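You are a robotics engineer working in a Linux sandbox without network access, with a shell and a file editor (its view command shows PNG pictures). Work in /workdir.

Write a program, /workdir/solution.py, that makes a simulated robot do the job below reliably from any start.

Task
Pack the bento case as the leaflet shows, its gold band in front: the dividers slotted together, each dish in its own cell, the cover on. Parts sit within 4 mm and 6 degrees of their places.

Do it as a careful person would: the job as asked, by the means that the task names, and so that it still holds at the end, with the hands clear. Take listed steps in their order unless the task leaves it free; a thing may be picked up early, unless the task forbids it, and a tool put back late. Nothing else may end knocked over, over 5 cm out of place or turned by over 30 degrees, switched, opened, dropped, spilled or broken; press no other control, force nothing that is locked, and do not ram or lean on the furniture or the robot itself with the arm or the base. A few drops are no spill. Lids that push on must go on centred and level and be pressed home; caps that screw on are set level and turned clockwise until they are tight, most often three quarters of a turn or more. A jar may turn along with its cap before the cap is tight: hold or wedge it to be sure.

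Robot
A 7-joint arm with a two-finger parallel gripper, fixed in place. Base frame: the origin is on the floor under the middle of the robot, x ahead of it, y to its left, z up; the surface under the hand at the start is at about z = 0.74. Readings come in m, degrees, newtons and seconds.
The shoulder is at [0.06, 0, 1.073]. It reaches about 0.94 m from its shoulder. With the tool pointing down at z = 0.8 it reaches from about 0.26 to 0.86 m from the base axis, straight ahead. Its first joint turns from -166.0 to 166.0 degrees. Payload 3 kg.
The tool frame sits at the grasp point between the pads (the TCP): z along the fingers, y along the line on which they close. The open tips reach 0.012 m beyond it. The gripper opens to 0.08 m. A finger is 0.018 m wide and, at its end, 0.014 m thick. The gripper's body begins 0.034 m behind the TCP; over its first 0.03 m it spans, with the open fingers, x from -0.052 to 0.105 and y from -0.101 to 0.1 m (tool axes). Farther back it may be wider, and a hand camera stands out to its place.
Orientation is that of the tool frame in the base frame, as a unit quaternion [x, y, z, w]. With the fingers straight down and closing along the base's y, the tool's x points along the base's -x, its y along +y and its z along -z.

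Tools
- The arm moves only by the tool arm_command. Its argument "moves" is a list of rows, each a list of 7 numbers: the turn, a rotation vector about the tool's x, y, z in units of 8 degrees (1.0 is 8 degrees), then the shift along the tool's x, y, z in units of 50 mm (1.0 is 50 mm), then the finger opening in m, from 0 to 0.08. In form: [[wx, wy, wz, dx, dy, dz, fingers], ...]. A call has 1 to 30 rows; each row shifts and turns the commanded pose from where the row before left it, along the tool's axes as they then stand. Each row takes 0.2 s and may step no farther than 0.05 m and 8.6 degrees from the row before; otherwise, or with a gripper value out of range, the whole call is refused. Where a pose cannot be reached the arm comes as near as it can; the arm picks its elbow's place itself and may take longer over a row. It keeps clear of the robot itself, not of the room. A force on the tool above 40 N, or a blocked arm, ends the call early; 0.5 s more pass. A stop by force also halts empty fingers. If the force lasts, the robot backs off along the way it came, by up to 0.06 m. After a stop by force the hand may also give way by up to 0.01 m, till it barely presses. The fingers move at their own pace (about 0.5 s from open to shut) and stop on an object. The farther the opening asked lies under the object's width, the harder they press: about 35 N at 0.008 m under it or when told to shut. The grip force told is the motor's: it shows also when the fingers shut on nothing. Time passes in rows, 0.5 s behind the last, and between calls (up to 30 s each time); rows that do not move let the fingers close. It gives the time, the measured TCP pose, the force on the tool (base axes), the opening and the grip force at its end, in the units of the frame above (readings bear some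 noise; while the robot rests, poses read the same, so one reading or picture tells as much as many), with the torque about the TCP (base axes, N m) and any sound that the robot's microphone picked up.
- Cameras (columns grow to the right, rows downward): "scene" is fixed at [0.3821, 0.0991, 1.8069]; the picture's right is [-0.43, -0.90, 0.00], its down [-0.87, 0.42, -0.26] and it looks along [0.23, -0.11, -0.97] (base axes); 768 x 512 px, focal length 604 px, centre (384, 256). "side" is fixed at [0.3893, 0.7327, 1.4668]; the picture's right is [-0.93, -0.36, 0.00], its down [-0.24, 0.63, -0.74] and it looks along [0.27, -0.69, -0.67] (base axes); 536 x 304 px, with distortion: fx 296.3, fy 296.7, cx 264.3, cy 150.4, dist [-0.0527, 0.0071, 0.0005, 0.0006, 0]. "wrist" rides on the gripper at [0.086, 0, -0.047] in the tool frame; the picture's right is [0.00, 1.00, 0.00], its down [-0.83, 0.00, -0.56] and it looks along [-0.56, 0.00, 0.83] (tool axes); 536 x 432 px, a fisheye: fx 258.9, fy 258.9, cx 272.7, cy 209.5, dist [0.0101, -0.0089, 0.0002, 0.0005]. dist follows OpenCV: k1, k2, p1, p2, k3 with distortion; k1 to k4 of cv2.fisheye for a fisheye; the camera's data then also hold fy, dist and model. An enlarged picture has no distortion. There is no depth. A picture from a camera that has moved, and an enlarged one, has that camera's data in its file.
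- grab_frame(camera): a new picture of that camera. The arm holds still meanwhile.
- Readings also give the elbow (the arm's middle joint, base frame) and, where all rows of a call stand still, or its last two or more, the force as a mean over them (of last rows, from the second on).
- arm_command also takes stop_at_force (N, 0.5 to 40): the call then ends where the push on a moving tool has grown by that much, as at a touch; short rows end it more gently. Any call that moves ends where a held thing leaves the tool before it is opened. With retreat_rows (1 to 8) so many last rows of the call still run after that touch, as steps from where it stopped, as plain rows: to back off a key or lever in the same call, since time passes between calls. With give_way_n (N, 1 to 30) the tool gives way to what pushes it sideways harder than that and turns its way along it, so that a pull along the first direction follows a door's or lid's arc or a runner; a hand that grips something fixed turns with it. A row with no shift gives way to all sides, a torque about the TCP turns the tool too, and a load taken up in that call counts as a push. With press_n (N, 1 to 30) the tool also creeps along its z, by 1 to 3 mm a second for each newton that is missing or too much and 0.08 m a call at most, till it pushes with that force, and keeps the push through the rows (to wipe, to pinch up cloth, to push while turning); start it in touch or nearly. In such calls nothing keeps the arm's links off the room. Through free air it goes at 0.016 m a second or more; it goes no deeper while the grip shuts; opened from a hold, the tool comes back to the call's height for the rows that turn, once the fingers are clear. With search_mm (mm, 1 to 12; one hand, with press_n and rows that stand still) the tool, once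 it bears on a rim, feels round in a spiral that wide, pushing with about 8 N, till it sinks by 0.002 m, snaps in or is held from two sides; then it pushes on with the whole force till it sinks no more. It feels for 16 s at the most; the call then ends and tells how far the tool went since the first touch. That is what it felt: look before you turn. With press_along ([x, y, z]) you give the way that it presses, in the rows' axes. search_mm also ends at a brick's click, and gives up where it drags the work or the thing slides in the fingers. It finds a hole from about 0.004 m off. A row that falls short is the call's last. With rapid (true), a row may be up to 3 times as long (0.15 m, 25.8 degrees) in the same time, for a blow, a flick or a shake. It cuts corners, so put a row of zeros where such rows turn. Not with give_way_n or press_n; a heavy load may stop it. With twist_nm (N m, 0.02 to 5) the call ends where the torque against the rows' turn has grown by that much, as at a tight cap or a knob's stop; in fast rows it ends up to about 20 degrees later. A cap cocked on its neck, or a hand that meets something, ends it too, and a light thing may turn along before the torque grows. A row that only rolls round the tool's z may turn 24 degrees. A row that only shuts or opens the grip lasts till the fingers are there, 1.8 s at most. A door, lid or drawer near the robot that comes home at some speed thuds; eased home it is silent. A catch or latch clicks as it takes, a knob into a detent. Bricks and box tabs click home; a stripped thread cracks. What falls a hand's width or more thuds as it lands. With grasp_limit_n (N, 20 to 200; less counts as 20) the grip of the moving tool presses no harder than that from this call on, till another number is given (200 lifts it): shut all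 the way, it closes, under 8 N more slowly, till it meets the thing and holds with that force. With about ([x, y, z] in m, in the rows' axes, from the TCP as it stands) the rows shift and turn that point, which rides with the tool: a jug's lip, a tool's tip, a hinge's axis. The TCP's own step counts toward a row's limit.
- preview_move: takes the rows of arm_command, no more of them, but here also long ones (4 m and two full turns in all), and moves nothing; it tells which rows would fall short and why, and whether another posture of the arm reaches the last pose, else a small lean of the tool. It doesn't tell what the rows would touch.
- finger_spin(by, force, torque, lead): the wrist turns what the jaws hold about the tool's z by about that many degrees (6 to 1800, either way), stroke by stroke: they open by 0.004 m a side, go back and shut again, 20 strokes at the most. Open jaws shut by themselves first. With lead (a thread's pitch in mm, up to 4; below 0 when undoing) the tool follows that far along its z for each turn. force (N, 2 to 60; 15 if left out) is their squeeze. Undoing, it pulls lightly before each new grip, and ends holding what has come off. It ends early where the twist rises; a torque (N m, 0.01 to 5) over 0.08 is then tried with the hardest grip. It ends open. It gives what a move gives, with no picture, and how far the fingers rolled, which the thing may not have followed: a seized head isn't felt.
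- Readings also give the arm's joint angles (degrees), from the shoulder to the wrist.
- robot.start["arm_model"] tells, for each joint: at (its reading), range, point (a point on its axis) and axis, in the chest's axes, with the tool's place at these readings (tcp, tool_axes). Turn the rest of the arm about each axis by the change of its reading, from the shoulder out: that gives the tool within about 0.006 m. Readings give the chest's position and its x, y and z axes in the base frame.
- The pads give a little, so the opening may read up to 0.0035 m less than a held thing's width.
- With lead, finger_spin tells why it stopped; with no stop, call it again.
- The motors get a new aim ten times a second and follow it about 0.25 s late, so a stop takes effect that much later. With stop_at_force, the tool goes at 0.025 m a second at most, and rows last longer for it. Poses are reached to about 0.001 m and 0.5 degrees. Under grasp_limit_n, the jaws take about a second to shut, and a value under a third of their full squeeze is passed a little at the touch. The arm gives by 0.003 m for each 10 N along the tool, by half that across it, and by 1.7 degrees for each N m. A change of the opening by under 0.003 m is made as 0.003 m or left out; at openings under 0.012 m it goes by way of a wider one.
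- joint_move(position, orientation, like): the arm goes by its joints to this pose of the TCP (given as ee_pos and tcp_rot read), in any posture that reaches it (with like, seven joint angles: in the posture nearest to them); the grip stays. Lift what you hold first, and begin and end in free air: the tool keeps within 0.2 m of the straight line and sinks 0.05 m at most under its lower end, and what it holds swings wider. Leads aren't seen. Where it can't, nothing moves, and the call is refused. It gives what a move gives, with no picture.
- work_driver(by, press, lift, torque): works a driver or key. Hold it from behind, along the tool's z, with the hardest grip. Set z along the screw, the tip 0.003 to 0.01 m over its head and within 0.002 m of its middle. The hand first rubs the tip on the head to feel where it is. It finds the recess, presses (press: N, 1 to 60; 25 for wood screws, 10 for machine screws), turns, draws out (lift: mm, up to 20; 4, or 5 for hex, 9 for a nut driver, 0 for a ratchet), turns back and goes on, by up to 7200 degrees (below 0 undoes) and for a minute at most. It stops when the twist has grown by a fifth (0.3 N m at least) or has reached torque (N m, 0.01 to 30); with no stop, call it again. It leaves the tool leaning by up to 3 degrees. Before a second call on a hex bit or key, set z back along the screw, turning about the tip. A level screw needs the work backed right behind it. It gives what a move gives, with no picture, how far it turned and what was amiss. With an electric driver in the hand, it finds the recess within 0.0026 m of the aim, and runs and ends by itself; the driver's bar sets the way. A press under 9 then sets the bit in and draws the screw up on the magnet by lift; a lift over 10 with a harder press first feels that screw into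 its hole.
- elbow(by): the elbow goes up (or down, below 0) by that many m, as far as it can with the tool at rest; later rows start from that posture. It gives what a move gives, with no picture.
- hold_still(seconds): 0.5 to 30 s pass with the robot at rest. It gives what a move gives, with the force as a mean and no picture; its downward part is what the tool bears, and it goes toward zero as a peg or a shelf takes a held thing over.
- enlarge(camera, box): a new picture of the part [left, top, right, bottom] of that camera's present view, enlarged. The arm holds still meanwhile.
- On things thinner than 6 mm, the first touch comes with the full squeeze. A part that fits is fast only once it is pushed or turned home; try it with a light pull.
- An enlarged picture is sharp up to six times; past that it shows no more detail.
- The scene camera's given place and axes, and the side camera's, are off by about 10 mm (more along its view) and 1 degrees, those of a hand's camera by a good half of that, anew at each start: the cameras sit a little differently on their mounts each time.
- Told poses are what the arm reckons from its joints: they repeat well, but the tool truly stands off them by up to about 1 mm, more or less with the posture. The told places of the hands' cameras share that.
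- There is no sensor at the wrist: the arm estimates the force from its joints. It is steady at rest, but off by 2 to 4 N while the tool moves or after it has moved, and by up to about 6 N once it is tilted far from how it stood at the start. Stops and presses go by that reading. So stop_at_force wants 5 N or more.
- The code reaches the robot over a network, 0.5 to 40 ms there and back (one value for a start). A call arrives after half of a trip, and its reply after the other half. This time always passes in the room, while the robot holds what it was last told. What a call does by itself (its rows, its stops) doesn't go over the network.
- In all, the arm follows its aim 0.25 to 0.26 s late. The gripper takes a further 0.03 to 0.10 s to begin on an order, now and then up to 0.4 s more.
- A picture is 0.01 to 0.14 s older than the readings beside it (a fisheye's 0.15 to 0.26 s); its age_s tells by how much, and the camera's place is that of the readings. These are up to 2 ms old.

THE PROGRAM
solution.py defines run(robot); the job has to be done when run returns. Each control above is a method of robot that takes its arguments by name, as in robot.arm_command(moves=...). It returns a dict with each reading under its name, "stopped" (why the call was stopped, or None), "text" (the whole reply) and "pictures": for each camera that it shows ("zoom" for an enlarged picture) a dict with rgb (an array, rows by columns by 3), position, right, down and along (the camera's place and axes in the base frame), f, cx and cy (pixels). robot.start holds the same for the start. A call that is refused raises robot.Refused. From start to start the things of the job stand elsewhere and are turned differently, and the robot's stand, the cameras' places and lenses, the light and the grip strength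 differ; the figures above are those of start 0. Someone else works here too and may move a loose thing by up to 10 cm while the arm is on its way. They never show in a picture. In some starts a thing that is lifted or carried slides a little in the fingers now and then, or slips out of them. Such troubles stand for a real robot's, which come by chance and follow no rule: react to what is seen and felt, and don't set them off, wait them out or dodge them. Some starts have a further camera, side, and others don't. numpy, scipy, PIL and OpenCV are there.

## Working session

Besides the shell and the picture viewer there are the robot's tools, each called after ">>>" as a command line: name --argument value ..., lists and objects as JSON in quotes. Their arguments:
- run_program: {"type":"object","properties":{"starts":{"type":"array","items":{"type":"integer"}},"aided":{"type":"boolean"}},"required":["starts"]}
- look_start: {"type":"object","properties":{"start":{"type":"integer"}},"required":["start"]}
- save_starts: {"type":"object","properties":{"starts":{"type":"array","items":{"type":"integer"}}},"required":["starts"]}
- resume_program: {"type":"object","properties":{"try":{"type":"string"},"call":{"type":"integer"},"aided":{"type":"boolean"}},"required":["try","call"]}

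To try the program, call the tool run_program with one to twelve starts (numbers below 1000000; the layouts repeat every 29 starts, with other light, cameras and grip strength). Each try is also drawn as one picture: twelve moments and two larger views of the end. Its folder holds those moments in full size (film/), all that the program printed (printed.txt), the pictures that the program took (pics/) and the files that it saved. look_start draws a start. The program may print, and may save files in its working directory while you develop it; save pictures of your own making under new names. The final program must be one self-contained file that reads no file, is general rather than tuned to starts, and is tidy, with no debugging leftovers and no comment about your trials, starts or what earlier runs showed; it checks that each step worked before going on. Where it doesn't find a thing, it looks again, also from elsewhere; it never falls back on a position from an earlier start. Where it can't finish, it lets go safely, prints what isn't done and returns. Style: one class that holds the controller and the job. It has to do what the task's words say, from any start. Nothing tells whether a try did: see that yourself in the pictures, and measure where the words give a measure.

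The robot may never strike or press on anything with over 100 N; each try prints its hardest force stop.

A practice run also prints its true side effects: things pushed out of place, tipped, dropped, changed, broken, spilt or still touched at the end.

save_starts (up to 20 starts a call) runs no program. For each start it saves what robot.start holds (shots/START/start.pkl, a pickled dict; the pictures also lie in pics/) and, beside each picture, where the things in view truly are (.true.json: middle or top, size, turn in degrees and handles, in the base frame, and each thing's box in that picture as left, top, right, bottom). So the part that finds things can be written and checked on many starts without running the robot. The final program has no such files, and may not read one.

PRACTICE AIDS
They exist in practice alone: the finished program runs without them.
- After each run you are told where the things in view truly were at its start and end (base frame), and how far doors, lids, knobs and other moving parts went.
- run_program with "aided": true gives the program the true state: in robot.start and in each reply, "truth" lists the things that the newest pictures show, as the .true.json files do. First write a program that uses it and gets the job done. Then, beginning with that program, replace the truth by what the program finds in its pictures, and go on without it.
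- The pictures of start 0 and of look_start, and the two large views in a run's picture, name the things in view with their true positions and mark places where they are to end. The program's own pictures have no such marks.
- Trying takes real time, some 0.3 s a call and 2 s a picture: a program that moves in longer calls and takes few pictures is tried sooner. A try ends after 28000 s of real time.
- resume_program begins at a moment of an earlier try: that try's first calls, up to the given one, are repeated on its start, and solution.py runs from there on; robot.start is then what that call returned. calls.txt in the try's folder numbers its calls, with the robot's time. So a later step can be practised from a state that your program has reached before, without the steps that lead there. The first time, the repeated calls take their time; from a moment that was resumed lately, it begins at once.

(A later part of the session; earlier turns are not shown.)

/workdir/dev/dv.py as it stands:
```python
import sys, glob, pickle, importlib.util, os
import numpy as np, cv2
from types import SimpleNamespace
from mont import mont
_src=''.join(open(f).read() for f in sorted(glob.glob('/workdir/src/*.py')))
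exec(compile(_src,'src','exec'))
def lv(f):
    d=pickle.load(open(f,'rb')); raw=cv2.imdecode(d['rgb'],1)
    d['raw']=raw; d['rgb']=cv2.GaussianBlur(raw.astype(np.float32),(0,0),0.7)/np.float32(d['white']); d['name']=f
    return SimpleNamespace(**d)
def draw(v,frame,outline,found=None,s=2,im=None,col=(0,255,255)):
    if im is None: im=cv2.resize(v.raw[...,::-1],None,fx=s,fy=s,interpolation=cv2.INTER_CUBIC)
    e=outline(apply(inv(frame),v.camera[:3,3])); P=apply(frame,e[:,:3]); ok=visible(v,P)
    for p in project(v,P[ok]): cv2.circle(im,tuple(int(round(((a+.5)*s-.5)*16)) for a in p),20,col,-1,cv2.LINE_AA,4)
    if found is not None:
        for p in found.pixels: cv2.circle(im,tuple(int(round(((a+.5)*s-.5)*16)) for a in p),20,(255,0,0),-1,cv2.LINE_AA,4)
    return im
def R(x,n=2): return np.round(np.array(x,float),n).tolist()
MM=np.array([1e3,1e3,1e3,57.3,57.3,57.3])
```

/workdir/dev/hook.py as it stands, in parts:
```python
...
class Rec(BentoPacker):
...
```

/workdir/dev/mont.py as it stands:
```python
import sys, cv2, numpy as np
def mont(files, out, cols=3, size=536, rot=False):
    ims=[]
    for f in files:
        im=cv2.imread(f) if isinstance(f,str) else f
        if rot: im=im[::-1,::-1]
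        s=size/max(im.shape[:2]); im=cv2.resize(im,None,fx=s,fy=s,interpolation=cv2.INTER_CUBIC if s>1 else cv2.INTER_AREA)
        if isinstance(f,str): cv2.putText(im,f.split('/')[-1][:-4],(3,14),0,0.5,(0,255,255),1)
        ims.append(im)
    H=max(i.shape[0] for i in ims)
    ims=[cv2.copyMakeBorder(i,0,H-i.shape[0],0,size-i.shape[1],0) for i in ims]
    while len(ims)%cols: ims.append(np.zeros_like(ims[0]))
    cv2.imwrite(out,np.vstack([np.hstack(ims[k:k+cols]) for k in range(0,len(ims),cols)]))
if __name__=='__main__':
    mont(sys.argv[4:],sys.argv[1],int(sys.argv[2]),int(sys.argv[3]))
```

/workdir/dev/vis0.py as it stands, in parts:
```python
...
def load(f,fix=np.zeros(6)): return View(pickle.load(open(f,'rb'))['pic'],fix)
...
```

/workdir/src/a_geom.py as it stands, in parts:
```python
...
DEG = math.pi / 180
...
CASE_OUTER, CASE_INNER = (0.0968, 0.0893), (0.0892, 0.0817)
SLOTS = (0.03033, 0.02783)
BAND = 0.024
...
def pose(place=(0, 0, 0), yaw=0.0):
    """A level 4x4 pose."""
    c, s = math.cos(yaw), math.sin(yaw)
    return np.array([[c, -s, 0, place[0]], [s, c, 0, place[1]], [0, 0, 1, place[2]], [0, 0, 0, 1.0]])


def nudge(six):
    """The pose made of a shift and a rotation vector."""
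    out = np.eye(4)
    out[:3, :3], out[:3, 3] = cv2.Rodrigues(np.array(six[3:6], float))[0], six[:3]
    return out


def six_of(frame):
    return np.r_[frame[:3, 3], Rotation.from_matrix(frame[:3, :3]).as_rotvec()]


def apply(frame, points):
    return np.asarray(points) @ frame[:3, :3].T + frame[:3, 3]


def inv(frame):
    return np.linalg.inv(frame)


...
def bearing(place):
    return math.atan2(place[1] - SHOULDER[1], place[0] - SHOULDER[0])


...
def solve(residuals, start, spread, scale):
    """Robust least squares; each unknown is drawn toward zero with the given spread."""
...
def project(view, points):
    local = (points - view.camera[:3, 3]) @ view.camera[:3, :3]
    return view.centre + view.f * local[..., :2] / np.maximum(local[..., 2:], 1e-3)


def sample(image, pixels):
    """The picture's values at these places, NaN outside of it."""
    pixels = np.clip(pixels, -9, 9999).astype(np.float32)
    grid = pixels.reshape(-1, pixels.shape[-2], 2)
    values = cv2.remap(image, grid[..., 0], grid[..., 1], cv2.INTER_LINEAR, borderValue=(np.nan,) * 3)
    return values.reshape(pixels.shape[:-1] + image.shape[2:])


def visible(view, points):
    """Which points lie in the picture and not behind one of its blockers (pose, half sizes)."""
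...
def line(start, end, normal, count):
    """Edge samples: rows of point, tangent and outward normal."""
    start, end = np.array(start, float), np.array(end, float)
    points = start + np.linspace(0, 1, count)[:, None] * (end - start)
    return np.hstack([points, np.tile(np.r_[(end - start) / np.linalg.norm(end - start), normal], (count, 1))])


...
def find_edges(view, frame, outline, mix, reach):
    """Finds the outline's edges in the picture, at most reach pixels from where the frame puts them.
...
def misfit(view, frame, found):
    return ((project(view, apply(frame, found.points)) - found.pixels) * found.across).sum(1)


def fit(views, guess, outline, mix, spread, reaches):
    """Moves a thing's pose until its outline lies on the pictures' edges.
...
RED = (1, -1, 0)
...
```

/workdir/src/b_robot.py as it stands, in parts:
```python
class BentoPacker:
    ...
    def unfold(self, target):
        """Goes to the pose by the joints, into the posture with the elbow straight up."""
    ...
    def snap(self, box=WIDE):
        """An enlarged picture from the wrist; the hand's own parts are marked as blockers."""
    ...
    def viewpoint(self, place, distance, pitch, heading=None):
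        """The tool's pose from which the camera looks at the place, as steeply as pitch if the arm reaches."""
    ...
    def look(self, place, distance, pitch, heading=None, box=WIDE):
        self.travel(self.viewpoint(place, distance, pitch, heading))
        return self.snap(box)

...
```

View /workdir/tmp/a.png

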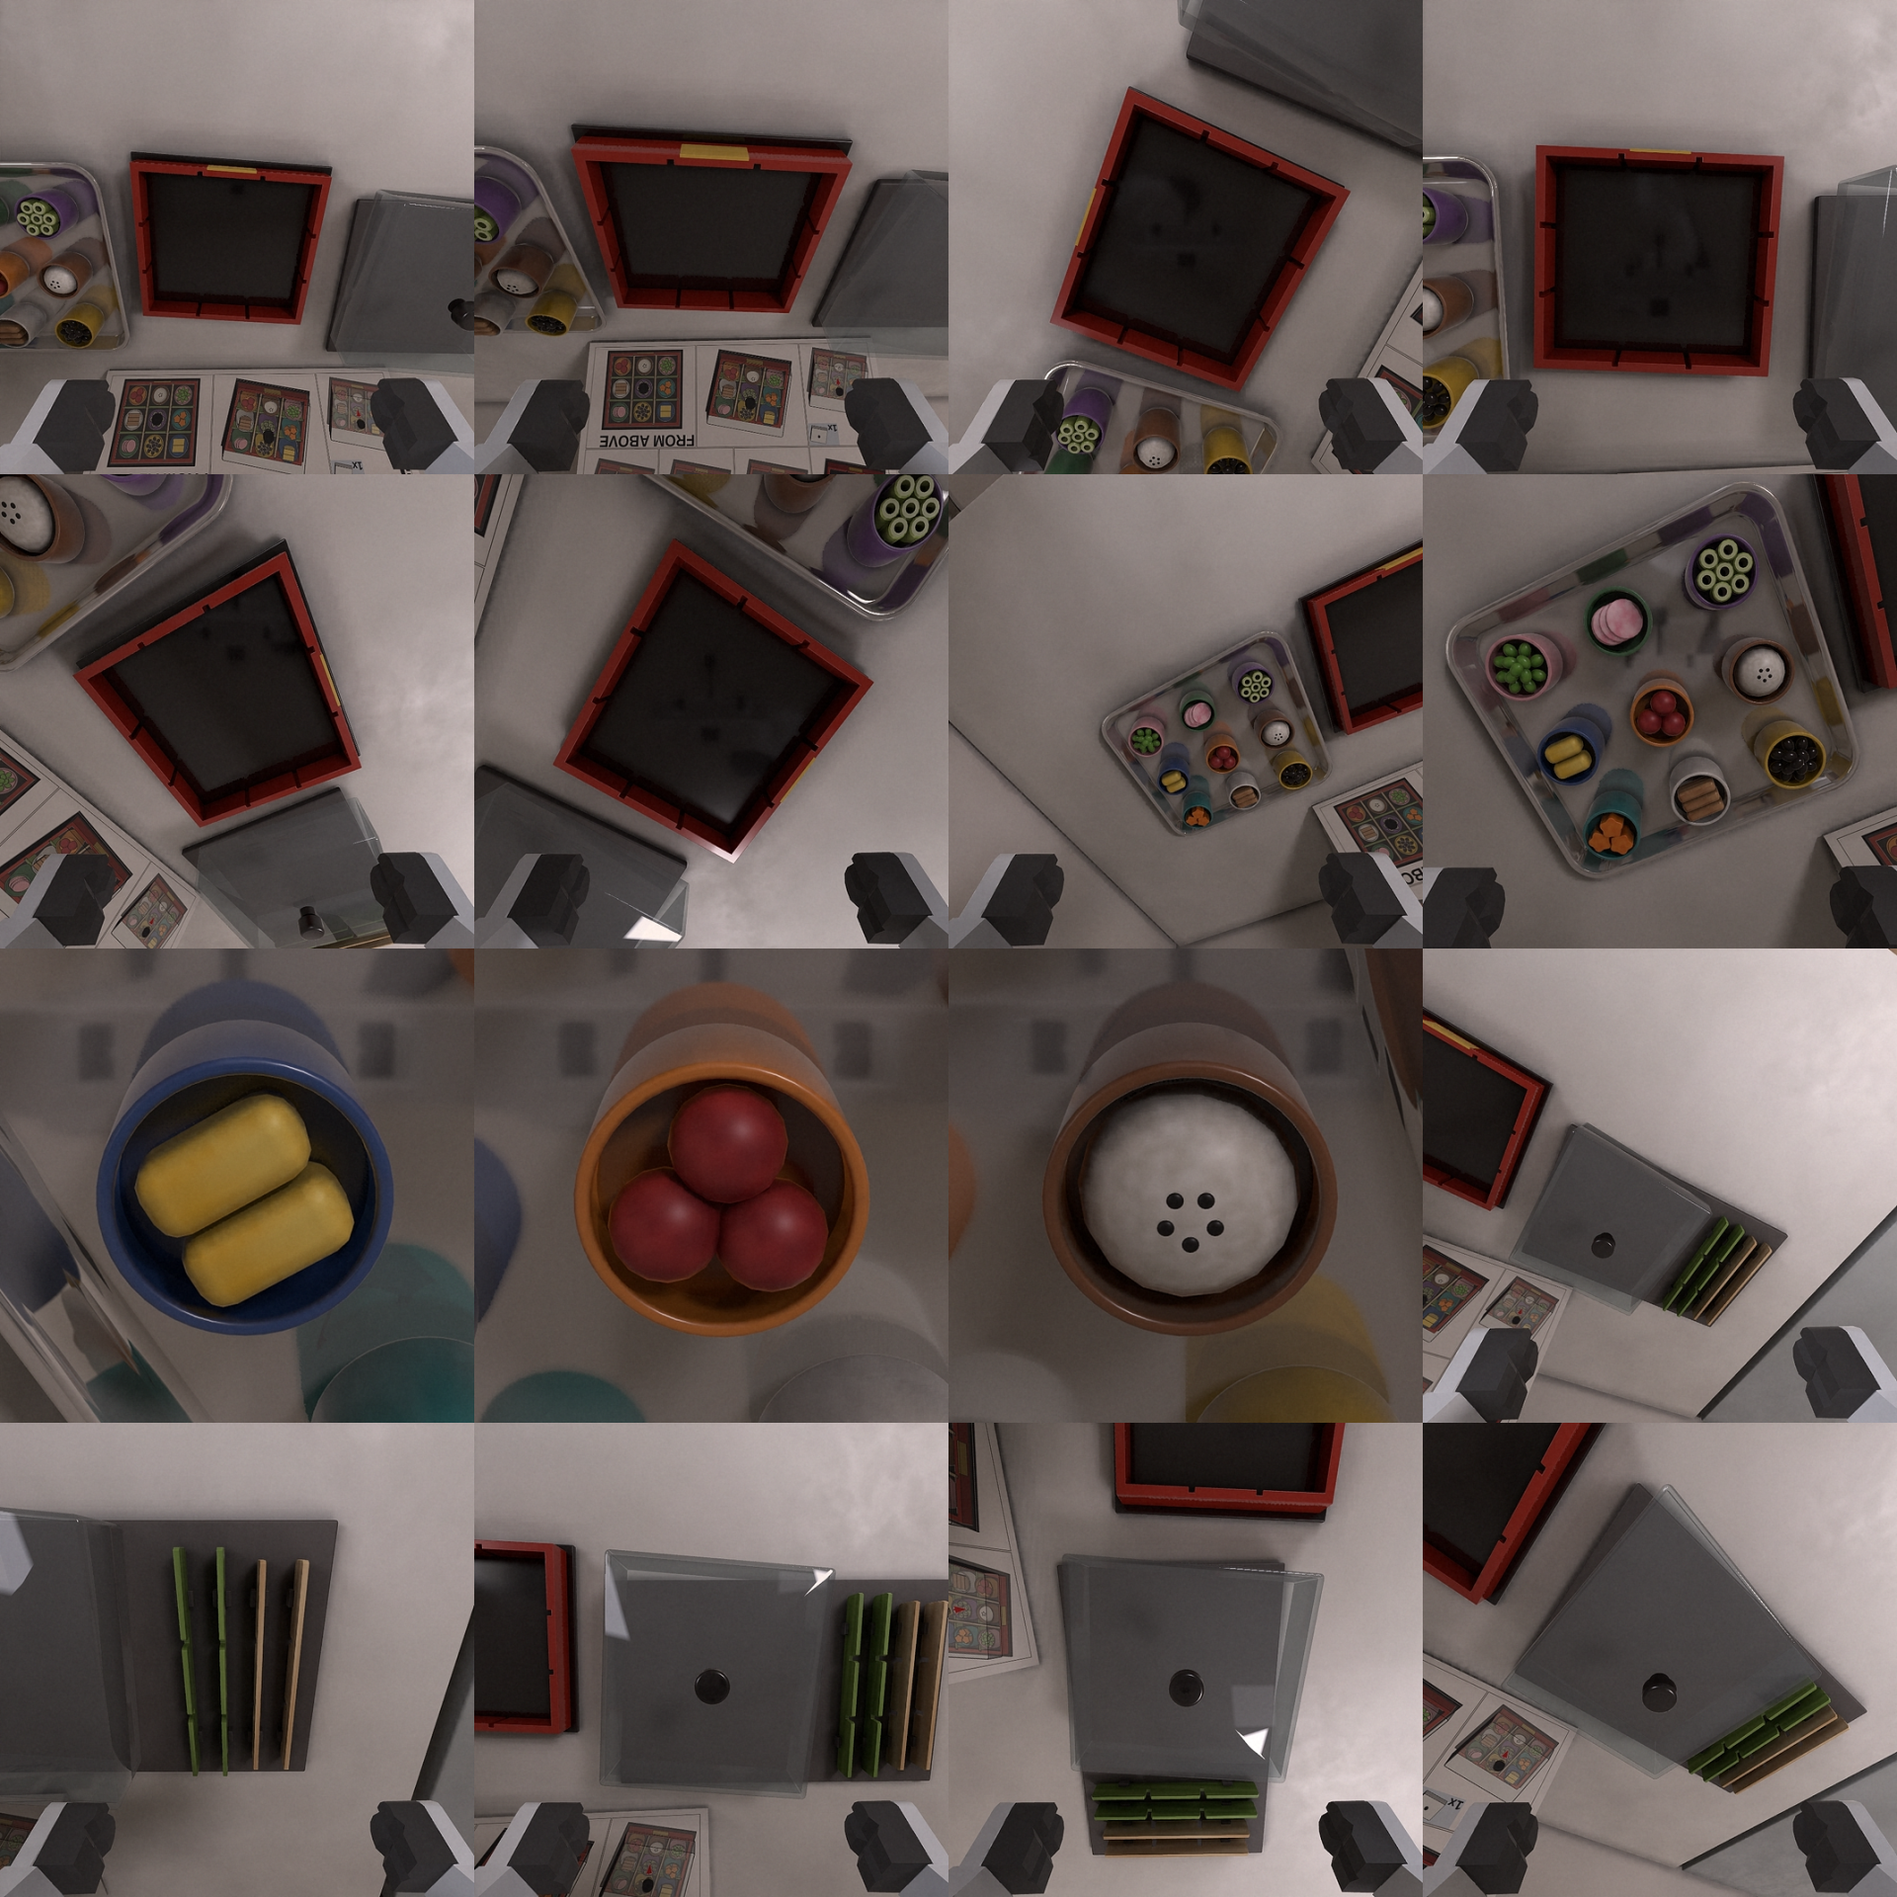

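View /workdir/start0/pics/000_scene.png

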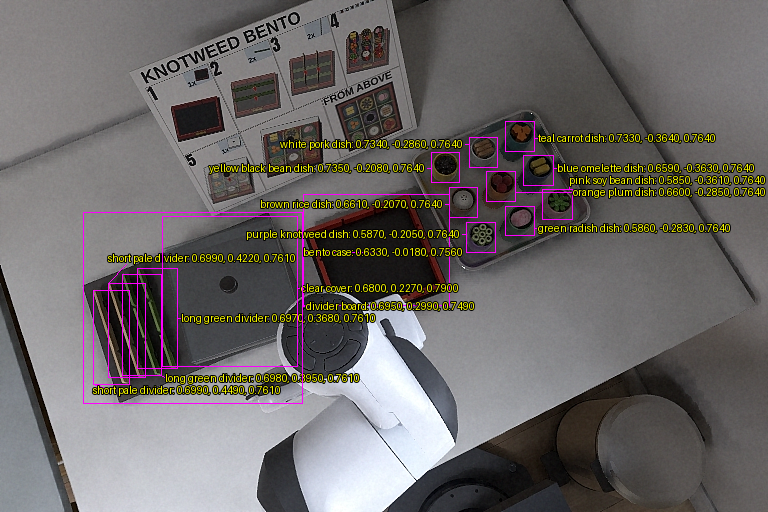

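```bash
cd /workdir/dev; cat > t1.py <<'E'
from dv import *
import dv
def top_only(eye,inner=True,O=CASE_OUTER,I=CASE_INNER):
    edges = []
    for axis, (out, along) in enumerate(((X, Y), (Y, X))):
        length = I[1 - axis] - 0.004
        for side in (out, -out):
            wall, lip = side * O[axis], side * I[axis]
            if (eye - wall) @ side < 0.003:
                outer = line(wall - length * along, wall + length * along, side, 36)
                edges.append(outer[np.abs(outer[:, 0]) > BAND + 0.004] if axis else outer)
            if inner:
                e = line(lip - length * along, lip + length * along, -side, 30)
                edges.append(e[np.abs(np.abs(e[:, :3] @ along) - SLOTS[1 - axis]) > 0.006])
    return np.vstack(edges)
def cal(views,case):
    spread = np.r_[[0.012] * 3, [DEG] * 3, 0.1, 0.1, 0.01, 1e-4, 1e-4, 1.0]
    x=np.zeros(12)
    def placed(t):
        for view in views: view.camera = view.told @ nudge(t[:6])
        return case @ nudge(t[6:])
    def residuals(t):
        frame = placed(t)
        return np.concatenate([misfit(view, frame, f) for view, f in zip(views, found)])
    found=[]
    for v in views:
        v.camera=v.told
        o=lambda e: top_only(e,False)
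        own=fit([v],case,o,RED,[0.02,0.02,0.015,1e-3,1e-3,0.1],(24,12,6,3))[0]
        found.append(find_edges(v,own,o,RED,2))
    for scale in (10,3,1): x=solve(residuals,x,spread,scale)
    for k in range(2):
        found = [find_edges(view, placed(x), top_only, RED, 2.5) for view in views]
        x=solve(residuals,x,spread,.7)
    frame=placed(x)
    return x,frame,[ (round(np.mean(np.abs(misfit(v,frame,f))<1),2),len(f.points),f.sought) for v,f in zip(views,found)]
if __name__=='__main__':
  ims=[]
  for d,c0 in (('008_start0',pose((.633,-.018,.772),-95*DEG)),('008_start23',pose((.496,.472,.772),-43*DEG))):
    V=[lv(f) for f in sorted(glob.glob(f'/workdir/runs/{d}/v*_cal.pkl'))][-6:]
    x,c,s=cal(V,c0); print(R(x[:6]*MM),R(six_of(c)*MM),s)
    # profile on the front wall in the 44 degree view
    v=V[1]
    zs=np.arange(0.004,-0.04,-0.001)
    P=np.array([[(xx,-CASE_OUTER[1],z) for xx in np.linspace(.04,.08,20)] for z in zs])
    print(np.c_[zs*1e3,np.nanmean(sample(v.rgb,project(v,apply(c,P))),1)].round(0).astype(int).tolist())
    P=np.array([[(xx,CASE_INNER[1],z) for xx in np.linspace(.04,.06,20)] for z in zs])
    print(np.c_[zs*1e3,np.nanmean(sample(v.rgb,project(v,apply(c,P))),1)].round(0).astype(int).tolist())
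    if not ims:
      for v in V: ims.append(draw(v,c,top_only,find_edges(v,c,top_only,RED,2.5)))
  mont(ims,'/workdir/tmp/a.png',3,660)
E
python t1.py
```

```text
[-1.66, -1.75, 13.73, -0.06, 0.03, -0.9] [633.89, -18.52, 775.02, 0.0, -0.0, -93.65] [(np.float64(0.9), 177, 200), (np.float64(0.75), 167, 200), (np.float64(0.99), 190, 224), (np.float64(0.37), 194, 222), (np.float64(0.77), 205, 224), (np.float64(0.96), 208, 224)]
[[4, 96, 28, 22], [3, 96, 29, 23], [2, 96, 31, 25], [1, 97, 36, 31], [0, 98, 41, 37], [-1, 98, 46, 42], [-2, 97, 49, 46], [-3, 95, 50, 47], [-4, 93, 50, 47], [-5, 93, 50, 48], [-6, 93, 50, 47], [-7, 92, 47, 44], [-8, 88, 40, 36], [-9, 82, 30, 26], [-10, 77, 22, 16], [-11, 74, 17, 10], [-12, 73, 15, 8], [-13, 73, 14, 8], [-14, 72, 14, 7], [-15, 70, 13, 7], [-16, 69, 12, 7], [-17, 67, 12, 6], [-18, 65, 12, 6], [-19, 62, 12, 7], [-20, 59, 12, 8], [-21, 52, 12, 8], [-22, 42, 9, 7], [-23, 29, 5, 4], [-24, 20, 3, 2], [-25, 15, 3, 2], [-26, 13, 3, 3], [-27, 13, 4, 3], [-28, 13, 4, 4], [-29, 14, 4, 4], [-30, 14, 5, 4], [-31, 15, 5, 4], [-32, 15, 5, 5], [-33, 16, 5, 5], [-34, 16, 5, 5], [-35, 16, 5, 5], [-36, 17, 7, 7], [-37, 20, 11, 11], [-38, 23, 16, 16], [-39, 27, 20, 21]]
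[[4, 86, 32, 28], [3, 84, 31, 26], [2, 73, 21, 17], [1, 61, 11, 8], [0, 57, 8, 4], [-1, 56, 8, 4], [-2, 55, 8, 4], [-3, 54, 8, 4], [-4, 54, 8, 4], [-5, 53, 8, 4], [-6, 53, 7, 4], [-7, 51, 7, 3], [-8, 51, 7, 3], [-9, 50, 6, 3], [-10, 49, 6, 3], [-11, 48, 6, 3], [-12, 48, 6, 3], [-13, 47, 6, 3], [-14, 46, 6, 3], [-15, 45, 6, 3], [-16, 44, 5, 3], [-17, 42, 5, 3], [-18, 40, 5, 3], [-19, 37, 5, 3], [-20, 31, 5, 4], [-21, 23, 3, 2], [-22, 16, 2, 1], [-23, 13, 2, 2], [-24, 13, 3, 3], [-25, 14, 3, 3], [-26, 15, 4, 3], [-27, 16, 4, 4], [-28, 16, 4, 4], [-29, 17, 5, 5], [-30, 17, 5, 5], [-31, 17, 5, 5], [-32, 17, 5, 4], [-33, 17, 5, 4], [-34, 17, 5, 4], [-35, 17, 5, 4], [-36, 17, 4, 4], [-37, 17, 5, 4], [-38, 17, 5, 5], [-39, 18, 6, 6]]
[1.68, 1.81, 3.27, 0.22, 0.78, 0.53] [494.82, 473.11, 774.33, 0.0, 0.0, -43.38] [(np.float64(0.87), 199, 200), (np.float64(0.64), 186, 200), (np.float64(0.5), 204, 224), (np.float64(0.87), 206, 209), (np.float64(0.85), 184, 188), (np.float64(0.96), 206, 224)]
[[4, 154, 49, 39], [3, 153, 50, 41], [2, 154, 52, 44], [1, 154, 57, 49], [0, 156, 63, 56], [-1, 156, 70, 63], [-2, 155, 75, 69], [-3, 153, 78, 73], [-4, 152, 80, 75], [-5, 150, 81, 76], [-6, 149, 81, 76], [-7, 148, 80, 75], [-8, 146, 77, 72], [-9, 143, 72, 67], [-10, 138, 64, 58], [-11, 132, 54, 47], [-12, 125, 43, 36], [-13, 119, 35, 27], [-14, 115, 30, 22], [-15, 113, 27, 18], [-16, 111, 26, 17], [-17, 109, 25, 16], [-18, 106, 25, 16], [-19, 103, 24, 15], [-20, 99, 23, 15], [-21, 95, 23, 15], [-22, 87, 22, 15], [-23, 78, 20, 14], [-24, 65, 17, 12], [-25, 53, 14, 10], [-26, 40, 10, 8], [-27, 33, 10, 8], [-28, 28, 10, 9], [-29, 27, 11, 10], [-30, 26, 12, 11], [-31, 27, 12, 12], [-32, 27, 13, 12], [-33, 28, 13, 13], [-34, 29, 14, 14], [-35, 29, 15, 15], [-36, 31, 18, 18], [-37, 34, 22, 23], [-38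, 39, 29, 30], [-39, 45, 37, 38]]
[[4, 133, 56, 49], [3, 135, 51, 44], [2, 131, 48, 41], [1, 120, 40, 34], [0, 107, 31, 24], [-1, 96, 23, 16], [-2, 89, 19, 11], [-3, 87, 18, 10], [-4, 87, 17, 10], [-5, 86, 17, 9], [-6, 85, 17, 9], [-7, 85, 17, 9], [-8, 84, 16, 9], [-9, 83, 16, 9], [-10, 82, 16, 9], [-11, 81, 16, 8], [-12, 80, 15, 8], [-13, 79, 15, 8], [-14, 77, 15, 8], [-15, 76, 14, 8], [-16, 74, 14, 7], [-17, 72, 13, 7], [-18, 70, 13, 7], [-19, 68, 13, 7], [-20, 64, 13, 8], [-21, 58, 12, 8], [-22, 50, 10, 7], [-23, 40, 8, 6], [-24, 33, 7, 6], [-25, 29, 8, 7], [-26, 28, 9, 8], [-27, 29, 10, 9], [-28, 29, 10, 9], [-29, 30, 11, 10], [-30, 30, 11, 10], [-31, 31, 11, 10], [-32, 31, 12, 10], [-33, 32, 12, 11], [-34, 32, 13, 11], [-35, 32, 13, 11], [-36, 32, 13, 12], [-37, 32, 13, 12], [-38, 32, 13, 12], [-39, 32, 13, 12]]
```

```bash
cd /workdir/dev; cat > t2.py <<'E'
from t1 import *
V=[lv(f) for f in sorted(glob.glob(f'/workdir/runs/008_start23/v*_cal.pkl'))][-6:]
x,c,s=cal(V,pose((.496,.472,.772),-43*DEG))
ims=[]
for v in V[1:5]:
    im=draw(v,c,top_only,find_edges(v,c,top_only,RED,2.5),s=3)
    p=project(v,c[:3,3])*3
    ims.append(im[max(0,int(p[1])-500):int(p[1])+500,max(0,int(p[0])-500):int(p[0])+500])
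mont(ims,'/workdir/tmp/a.png',2,1000)
E
python t2.py
```

```text
(no output)
```

View /workdir/tmp/a.png

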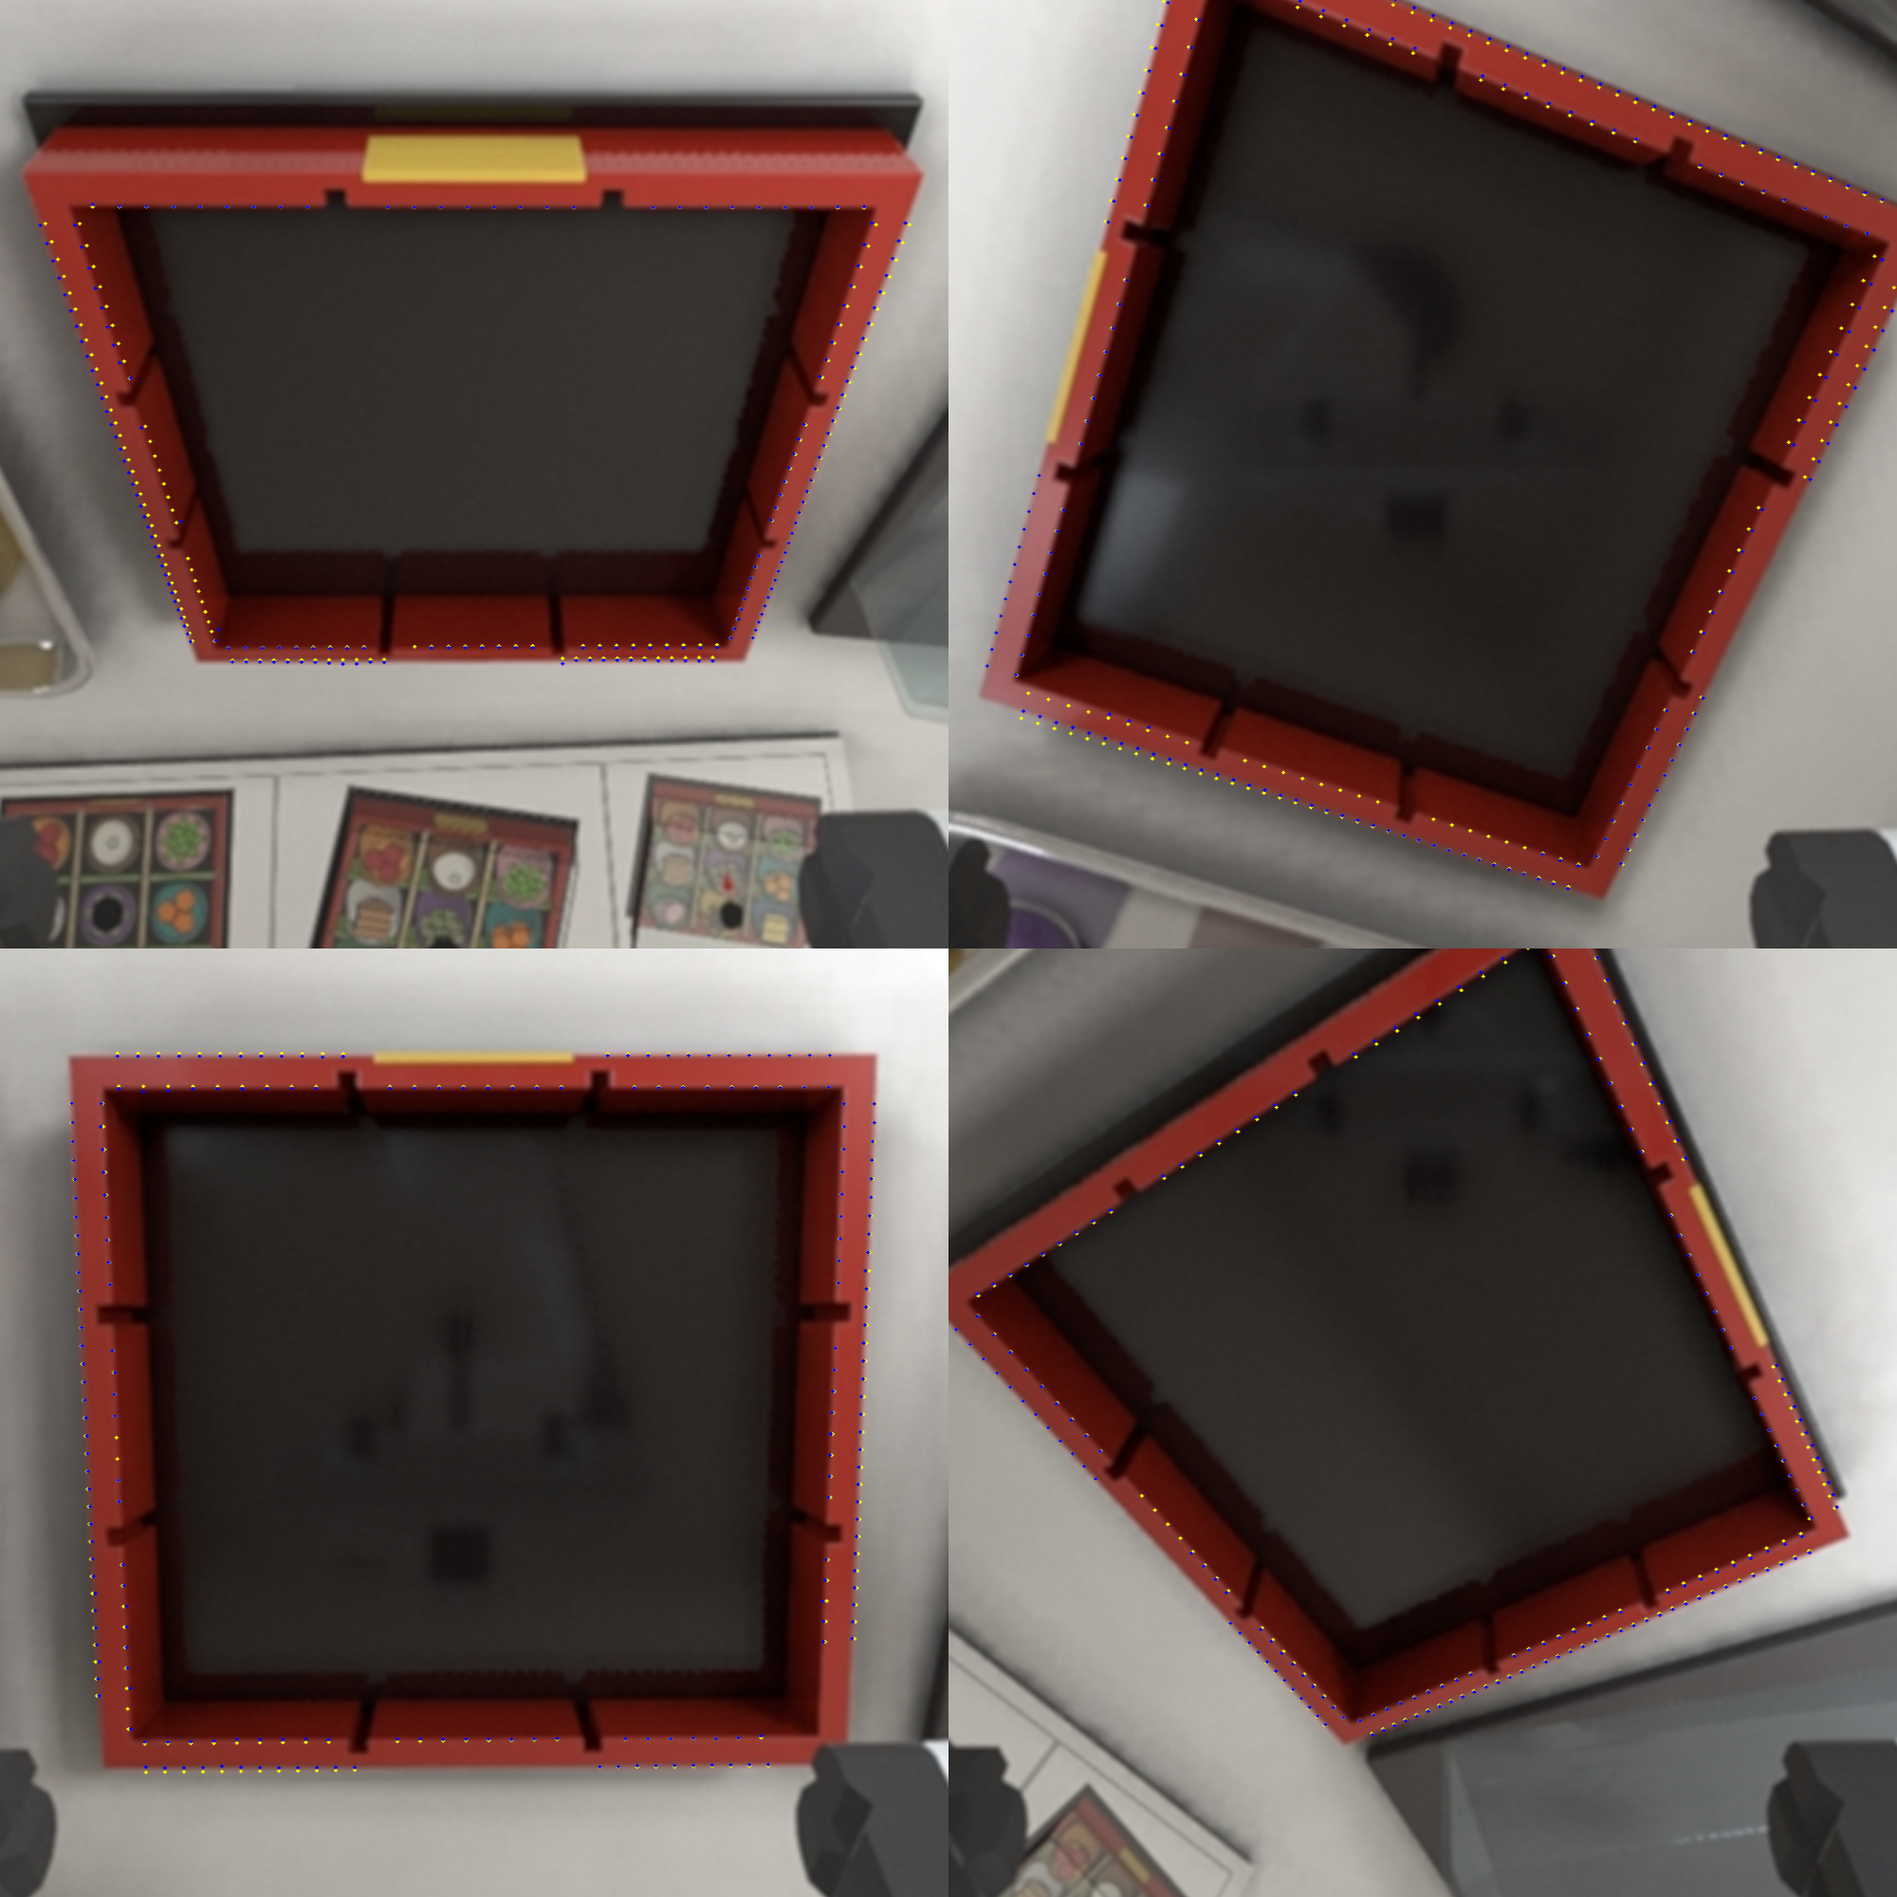

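```bash
cd /workdir; cat > dev/e5.py <<'E'
def run(robot):
    b = Rec(robot); b.verbose = False
    T = robot.start['truth']
    t = [t for t in T if t['name'] == 'bento case'][0]
    c = pose((*t['centre'][:2], .772), t['yaw'] * DEG)
    pickle.dump(c, open('c0.pkl', 'wb'))
    ahead = bearing(c[:3, 3])
    b.unfold(b.viewpoint(c[:3, 3], 0.32, 25 * DEG))
    for turn, pitch, distance in ((0, 25, .32), (0, 44, 0.25), (-70, 14, 0.22), (0, 4, 0.22), (60, 30, 0.24), (120, 14, 0.22), (90, 30, .2), (0, 30, .2)):
        b.tag = 'a'; v = b.look(c[:3, 3], distance, pitch * DEG, ahead + turn * DEG)
        b.tag = 'b'; w = b.snap()
        robot.hold_still(seconds=1.0)
        b.tag = 'c'; u = b.snap()
        print(np.round(six_of(inv(v.told) @ w.told) * [1e3,1e3,1e3,57.3,57.3,57.3], 2), np.round(six_of(inv(w.told) @ u.told) * [1e3,1e3,1e3,57.3,57.3,57.3], 2), b._raw.get('age_s'))
E
cat src/a_geom.py src/b_robot.py dev/hook.py dev/e5.py > solution.py
```

```text
(no output)
```

>>> run_program --starts '[23,0]' --aided true

```text
start 23: the program ran to its end; ended at 31 s after 41 calls; force stops 0; side effects: none; picture: runs/009_start23/film.png
truly, at the start (base frame, m): bento case middle [0.496, 0.472, 0.756], turned -43.0 degrees; long green divider middle [0.22, 0.786, 0.761], turned 38.0 degrees; short pale divider middle [0.187, 0.828, 0.761], turned 38.0 degrees; long green divider middle [0.237, 0.765, 0.761], turned 38.0 degrees; short pale divider middle [0.203, 0.807, 0.761], turned 38.0 degrees; clear cover middle [0.312, 0.651, 0.79], turned -150.0 degrees; blue omelette dish middle [0.762, 0.234, 0.764], turned -43.0 degrees; yellow black bean dish middle [0.697, 0.394, 0.764], turned -43.0 degrees; green radish dish middle [0.654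, 0.233, 0.764], turned -43.0 degrees; teal carrot dish middle [0.812, 0.288, 0.764], turned -43.0 degrees; purple knotweed dish middle [0.597, 0.286, 0.764], turned -43.0 degrees; white pork dish middle [0.755, 0.341, 0.764], turned -43.0 degrees; pink soy bean dish middle [0.711, 0.18, 0.764], turned -43.0 degrees; brown rice dish middle [0.647, 0.34, 0.764], turned -43.0 degrees; orange plum dish middle [0.704, 0.287, 0.764], turned -43.0 degrees
truly, at the end (base frame, m): bento case middle [0.496, 0.472, 0.756], turned -43.0 degrees; long green divider middle [0.22, 0.786, 0.761], turned 38.0 degrees; short pale divider middle [0.187, 0.828, 0.761], turned 38.0 degrees; long green divider middle [0.237, 0.765, 0.761], turned 38.0 degrees; short pale divider middle [0.203, 0.807, 0.761], turned 38.0 degrees; clear cover middle [0.312, 0.651, 0.79], turned -150.0 degrees; blue omelette dish middle [0.762, 0.234, 0.764], turned -43.0 degrees; yellow black bean dish middle [0.697, 0.394, 0.764], turned -43.0 degrees; green radish dish middle [0.654, 0.233, 0.764], turned -43.0 degrees; teal carrot dish middle [0.812, 0.288, 0.764], turned -43.0 degrees; purple knotweed dish middle [0.597, 0.286, 0.764], turned -43.0 degrees; white pork dish middle [0.755, 0.341, 0.764], turned -43.0 degrees; pink soy bean dish middle [0.711, 0.18, 0.764], turned -43.0 degrees; brown rice dish middle [0.647, 0.34, 0.764], turned -43.0 degrees; orange plum dish middle [0.704, 0.287, 0.764], turned -43.0 degrees; square steel tray middle [0.704, 0.287, 0.75], turned -43.0 degrees
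[ 0.  0.  0. -0. -0. -0.] [ 0.  0.  0. -0. -0. -0.] 0.23
[-0.07 -0.05 -0.05 -0.   -0.    0.  ] [ 0.07  0.12 -0.02  0.05 -0.    0.02] 0.224
[-0.13 -0.08  0.08 -0.    0.01 -0.01] [-0.21 -0.21 -0.15 -0.03  0.08 -0.09] 0.248
[-0.14 -0.01 -0.    0.   -0.02  0.03] [-0.14  0.02 -0.2  -0.01 -0.05  0.16] 0.237
[-0.07 -0.21  0.11 -0.01  0.02 -0.12] [ 0.03 -0.13  0.04  0.02 -0.03  0.02] 0.215
[ 0.    0.    0.    0.   -0.02 -0.  ] [ 0.09  0.38  0.09 -0.04 -0.07  0.1 ] 0.227
[-0.   -0.    0.    0.01  0.01 -0.02] [-0.07  0.16 -0.14  0.06  0.04 -0.1 ] 0.244
[-0.07  0.06  0.03  0.    0.02 -0.03] [-0.28 -0.01 -0.01  0.02  0.07 -0.13] 0.224

start 0: the program ran to its end; ended at 31 s after 41 calls; force stops 0; side effects: none; picture: runs/009_start0/film.png
truly, at the start (base frame, m): bento case middle [0.633, -0.018, 0.756], turned -95.0 degrees; long green divider middle [0.698, 0.395, 0.761], turned -2.0 degrees; short pale divider middle [0.699, 0.449, 0.761], turned -2.0 degrees; long green divider middle [0.697, 0.368, 0.761], turned -2.0 degrees; short pale divider middle [0.699, 0.422, 0.761], turned -2.0 degrees; clear cover middle [0.68, 0.227, 0.79], turned 174.0 degrees; blue omelette dish middle [0.659, -0.363, 0.764], turned -91.0 degrees; yellow black bean dish middle [0.735, -0.208, 0.764], turned -91.0 degrees; green radish dish middle [0.586, -0.283, 0.764], turned -91.0 degrees; teal carrot dish middle [0.733, -0.364, 0.764], turned -91.0 degrees; purple knotweed dish middle [0.587, -0.205, 0.764], turned -91.0 degrees; white pork dish middle [0.734, -0.286, 0.764], turned -91.0 degrees; pink soy bean dish middle [0.585, -0.361, 0.764], turned -91.0 degrees; brown rice dish middle [0.661, -0.207, 0.764], turned -91.0 degrees; orange plum dish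 middle [0.66, -0.285, 0.764], turned -91.0 degrees; divider board middle [0.695, 0.299, 0.749], turned -92.0 degrees
truly, at the end (base frame, m): bento case middle [0.633, -0.018, 0.756], turned -95.0 degrees; long green divider middle [0.698, 0.395, 0.761], turned -2.0 degrees; short pale divider middle [0.699, 0.449, 0.761], turned -2.0 degrees; long green divider middle [0.697, 0.368, 0.761], turned -2.0 degrees; short pale divider middle [0.699, 0.422, 0.761], turned -2.0 degrees; clear cover middle [0.68, 0.227, 0.79], turned 174.0 degrees; blue omelette dish middle [0.659, -0.363, 0.764], turned -91.0 degrees; yellow black bean dish middle [0.735, -0.208, 0.764], turned -91.0 degrees; green radish dish middle [0.586, -0.283, 0.764], turned -91.0 degrees; teal carrot dish middle [0.733, -0.364, 0.764], turned -91.0 degrees; purple knotweed dish middle [0.587, -0.205, 0.764], turned -91.0 degrees; white pork dish middle [0.734, -0.286, 0.764], turned -91.0 degrees; pink soy bean dish middle [0.585, -0.361, 0.764], turned -91.0 degrees; brown rice dish middle [0.661, -0.207, 0.764], turned -91.0 degrees; orange plum dish middle [0.66, -0.285, 0.764], turned -91.0 degrees; square steel tray middle [0.66, -0.285, 0.75], turned -91.0 degrees
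[ 0.  0.  0. -0. -0. -0.] [ 0.    0.04 -0.09 -0.    0.    0.01] 0.218
[-0.    0.07 -0.07 -0.    0.    0.  ] [ 0.    0.    0.14  0.02 -0.    0.01] 0.228
[-0.13  0.06  0.02 -0.    0.01 -0.01] [-0.48 -0.1  -0.23 -0.06  0.08 -0.09] 0.238
[-0.    0.01 -0.1  -0.03  0.    0.01] [ 0.51  0.13  0.81 -0.02 -0.05  0.16] 0.22
[ 0.    0.    0.    0.01 -0.01  0.03] [ 0.11  0.1   0.17  0.06 -0.03  0.13] 0.226
[-0.05  0.09  0.02 -0.01 -0.01  0.01] [ 0.41 -0.14  0.07 -0.05 -0.03  0.13] 0.234
[ 0.2  -0.   -0.   -0.01 -0.02  0.06] [-0.2   0.05 -0.08  0.03  0.03 -0.08] 0.237
[-0.1   0.    0.    0.    0.01 -0.01] [-0.3  -0.04  0.09  0.01  0.06 -0.12] 0.228
```

```bash
cd /workdir/dev; cat > t2.py <<'E'
from t1 import *
for d in ('009_start23','009_start0'):
  c0=pickle.load(open(f'/workdir/runs/{d}/c0.pkl','rb'))
  for tag in 'abc':
    V=[lv(f) for f in sorted(glob.glob(f'/workdir/runs/{d}/v*_{tag}.pkl'))]
    x,c,s=cal(V,c0); print(tag,R(x[:6]*MM),R(six_of(c)*MM),[float(a[0]) for a in s])
  for v in V:
    own,s=fit([v],c,top_only,RED,[0.002,0.002,0.002,1e-4,1e-4,0.01],(3,2))
    print('   ',R(six_of(inv(c)@own)*MM),round(s,2))
E
python t2.py
```

```text
a [3.42, -0.22, 5.5, -0.09, 0.32, 1.28] [495.36, 472.6, 771.6, 0.0, -0.0, -44.36] [0.96, 0.88, 0.73, 0.75, 0.74, 0.7, 0.67, 0.65]
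b [3.44, -1.07, 5.49, -0.25, 0.38, 0.67] [495.16, 472.55, 771.72, -0.0, -0.0, -43.74] [0.99, 0.88, 0.96, 0.72, 1.0, 0.47, 0.76, 0.74]
c [3.83, -1.31, 6.61, -0.19, 0.34, 0.09] [494.79, 472.24, 770.68, -0.0, 0.0, -43.24] [0.99, 0.97, 1.0, 1.0, 1.0, 0.99, 0.93, 0.97]
    [0.08, -0.15, 0.18, -0.0, -0.0, 0.04] 0.98
    [0.02, -0.09, -0.15, -0.0, 0.0, 0.07] 0.91
    [-0.08, 0.08, 0.11, -0.0, -0.0, -0.02] 0.92
    [0.13, -0.04, -0.03, -0.0, 0.0, -0.04] 0.97
    [-0.2, -0.07, 0.15, -0.0, 0.0, -0.02] 0.98
    [0.03, -0.14, 0.2, -0.0, 0.0, 0.0] 0.92
    [0.04, 0.14, 0.13, -0.0, 0.0, 0.0] 0.84
    [-0.02, 0.28, -0.36, -0.0, 0.0, 0.04] 0.91
a [-3.72, -3.54, 18.39, -0.14, 0.48, 0.36] [634.2, -18.41, 770.19, 0.0, -0.0, -94.65] [0.98, 0.82, 0.45, 0.65, 0.29, 0.95, 0.89, 0.6]
b [-3.03, -3.18, 16.83, -0.12, 0.36, -0.55] [634.24, -18.81, 771.88, -0.0, -0.0, -93.89] [0.93, 0.76, 0.5, 0.87, 0.56, 0.94, 0.72, 0.93]
c [-2.76, -3.22, 16.84, -0.15, 0.35, -0.1] [633.78, -18.44, 771.54, -0.0, -0.0, -94.35] [0.98, 0.98, 0.99, 0.99, 0.99, 0.99, 0.98, 1.0]
    [-0.01, -0.26, 0.89, -0.0, -0.0, 0.03] 0.96
    [-0.0, -0.21, 0.08, 0.0, -0.0, 0.03] 0.93
    [-0.03, 0.02, 0.03, 0.0, 0.0, -0.0] 0.89
    [0.09, 0.11, -0.08, 0.0, -0.0, -0.0] 0.96
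    [0.05, -0.04, 0.15, 0.0, -0.0, -0.01] 0.94
    [0.13, 0.18, 0.07, -0.0, -0.0, 0.01] 0.95
    [-0.17, -0.2, -0.16, -0.0, -0.0, 0.01] 0.88
    [0.05, -0.05, -0.08, 0.0, -0.0, 0.01] 0.9
```

```bash
cd /workdir/dev; cat > t2.py <<'E'
from t1 import *
for d in ('009_start23','009_start0'):
  c0=pickle.load(open(f'/workdir/runs/{d}/c0.pkl','rb'))
  V=[lv(f) for f in sorted(glob.glob(f'/workdir/runs/{d}/v*_c.pkl'))]
  x,c,s=cal(V,c0)
  for v in V:
    eye=apply(inv(c),v.camera[:3,3]); out=[]
    for axis,(o,a) in enumerate(((X,Y),(Y,X))):
      for side in (o,-o):
        for nm,H,sg in (('out',CASE_OUTER,1),('in',CASE_INNER,-1)):
          w=side*H[axis]
          if sg*(eye-w)@side>0.04:
            zs=np.arange(-.012,-.035,-.00025)
            P=np.array([[w+a*t+z*Z for t in np.linspace(.04,.06,20)] for z in zs])
            if not visible(v,apply(c,P)).all(): continue
            r=np.nanmean(sample(v.rgb,project(v,apply(c,P))),1)@np.array(RED)
            g=r[:-4]-r[4:]; out.append((nm,round(zs[g.argmax()+2]*1e3,1),round(sg*(eye-w)@side*1e3)))
    print(out)
  # residual per edge class
  for nm,sel in (('ox',lambda p:abs(abs(p[:,0])-CASE_OUTER[0])<1e-5),('oy',lambda p:abs(abs(p[:,1])-CASE_OUTER[1])<1e-5),('ix',lambda p:abs(abs(p[:,0])-CASE_INNER[0])<1e-5),('iy',lambda p:abs(abs(p[:,1])-CASE_INNER[1])<1e-5)):
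    o=[]
    for v in V:
        f=find_edges(v,c,top_only,RED,2.5); m=misfit(v,c,f); o.append(np.median(m[sel(f.points)]))
    print(nm,R(o))
E
python t2.py 2>/dev/null | sed 's/np.float64//g'
```

```text
[('in', (-23.5), 91), ('in', (-24.0), 87), ('in', (-23.0), 214), ('out', (-25.3), 43)]
[('in', (-24.0), 92), ('in', (-23.3), 87), ('in', (-23.0), 251), ('out', (-23.8), 80)]
[('in', (-23.5), 139), ('in', (-23.0), 95), ('in', (-23.3), 68)]
[('in', (-24.0), 93), ('in', (-23.5), 85), ('in', (-23.3), 112), ('in', (-23.5), 51)]
[('in', (-22.8), 190), ('in', (-23.5), 143)]
[('in', (-24.8), 42), ('in', (-23.5), 136), ('in', (-24.5), 59), ('in', (-21.5), 105)]
[('in', (-23.0), 187), ('in', (-23.3), 85), ('in', (-23.5), 78)]
[('in', (-24.3), 92), ('in', (-23.5), 86), ('in', (-22.8), 179)]
ox [-0.23, 0.04, -0.17, 0.13, -0.17, -0.09, -0.28, 0.28]
oy [0.12, 0.44, -0.04, -0.01, 0.02, -0.07, -0.02, 0.48]
ix [-0.02, 0.03, 0.14, 0.2, 0.08, 0.28, -0.16, -0.09]
iy [-0.11, -0.01, -0.07, -0.0, -0.1, 0.24, 0.21, -0.59]
[('in', (-22.3), 81), ('in', (-22.3), 98), ('in', (-22.8), 213), ('out', (-25.5), 42)]
[('in', (-23.3), 80), ('in', (-23.0), 99), ('in', (-22.8), 247), ('out', (-24.0), 76)]
[('in', (-23.3), 138), ('in', (-24.3), 41), ('in', (-22.8), 104), ('in', (-23.8), 59)]
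[('in', (-22.8), 86), ('in', (-24.0), 92), ('in', (-22.8), 100), ('in', (-23.3), 63)]
[('in', (-23.0), 192), ('in', (-22.8), 133)]
[('in', (-22.8), 46), ('in', (-23.5), 132), ('in', (-22.0), 51), ('in', (-23.0), 112)]
[('in', (-23.3), 184), ('in', (-23.8), 75), ('in', (-23.0), 88)]
[('in', (-23.3), 83), ('in', (-23.5), 96), ('in', (-23.0), 177)]
ox [-0.35, -0.05, 0.01, 0.16, 0.05, -0.12, 0.23, 0.15]
oy [-0.35, -0.08, -0.07, 0.0, -0.17, -0.3, 0.43, 0.13]
ix [0.31, 0.06, 0.08, 0.06, 0.06, 0.14, -0.42, -0.03]
iy [0.16, 0.12, 0.06, -0.13, 0.15, 0.0, 0.05, 0.12]
```

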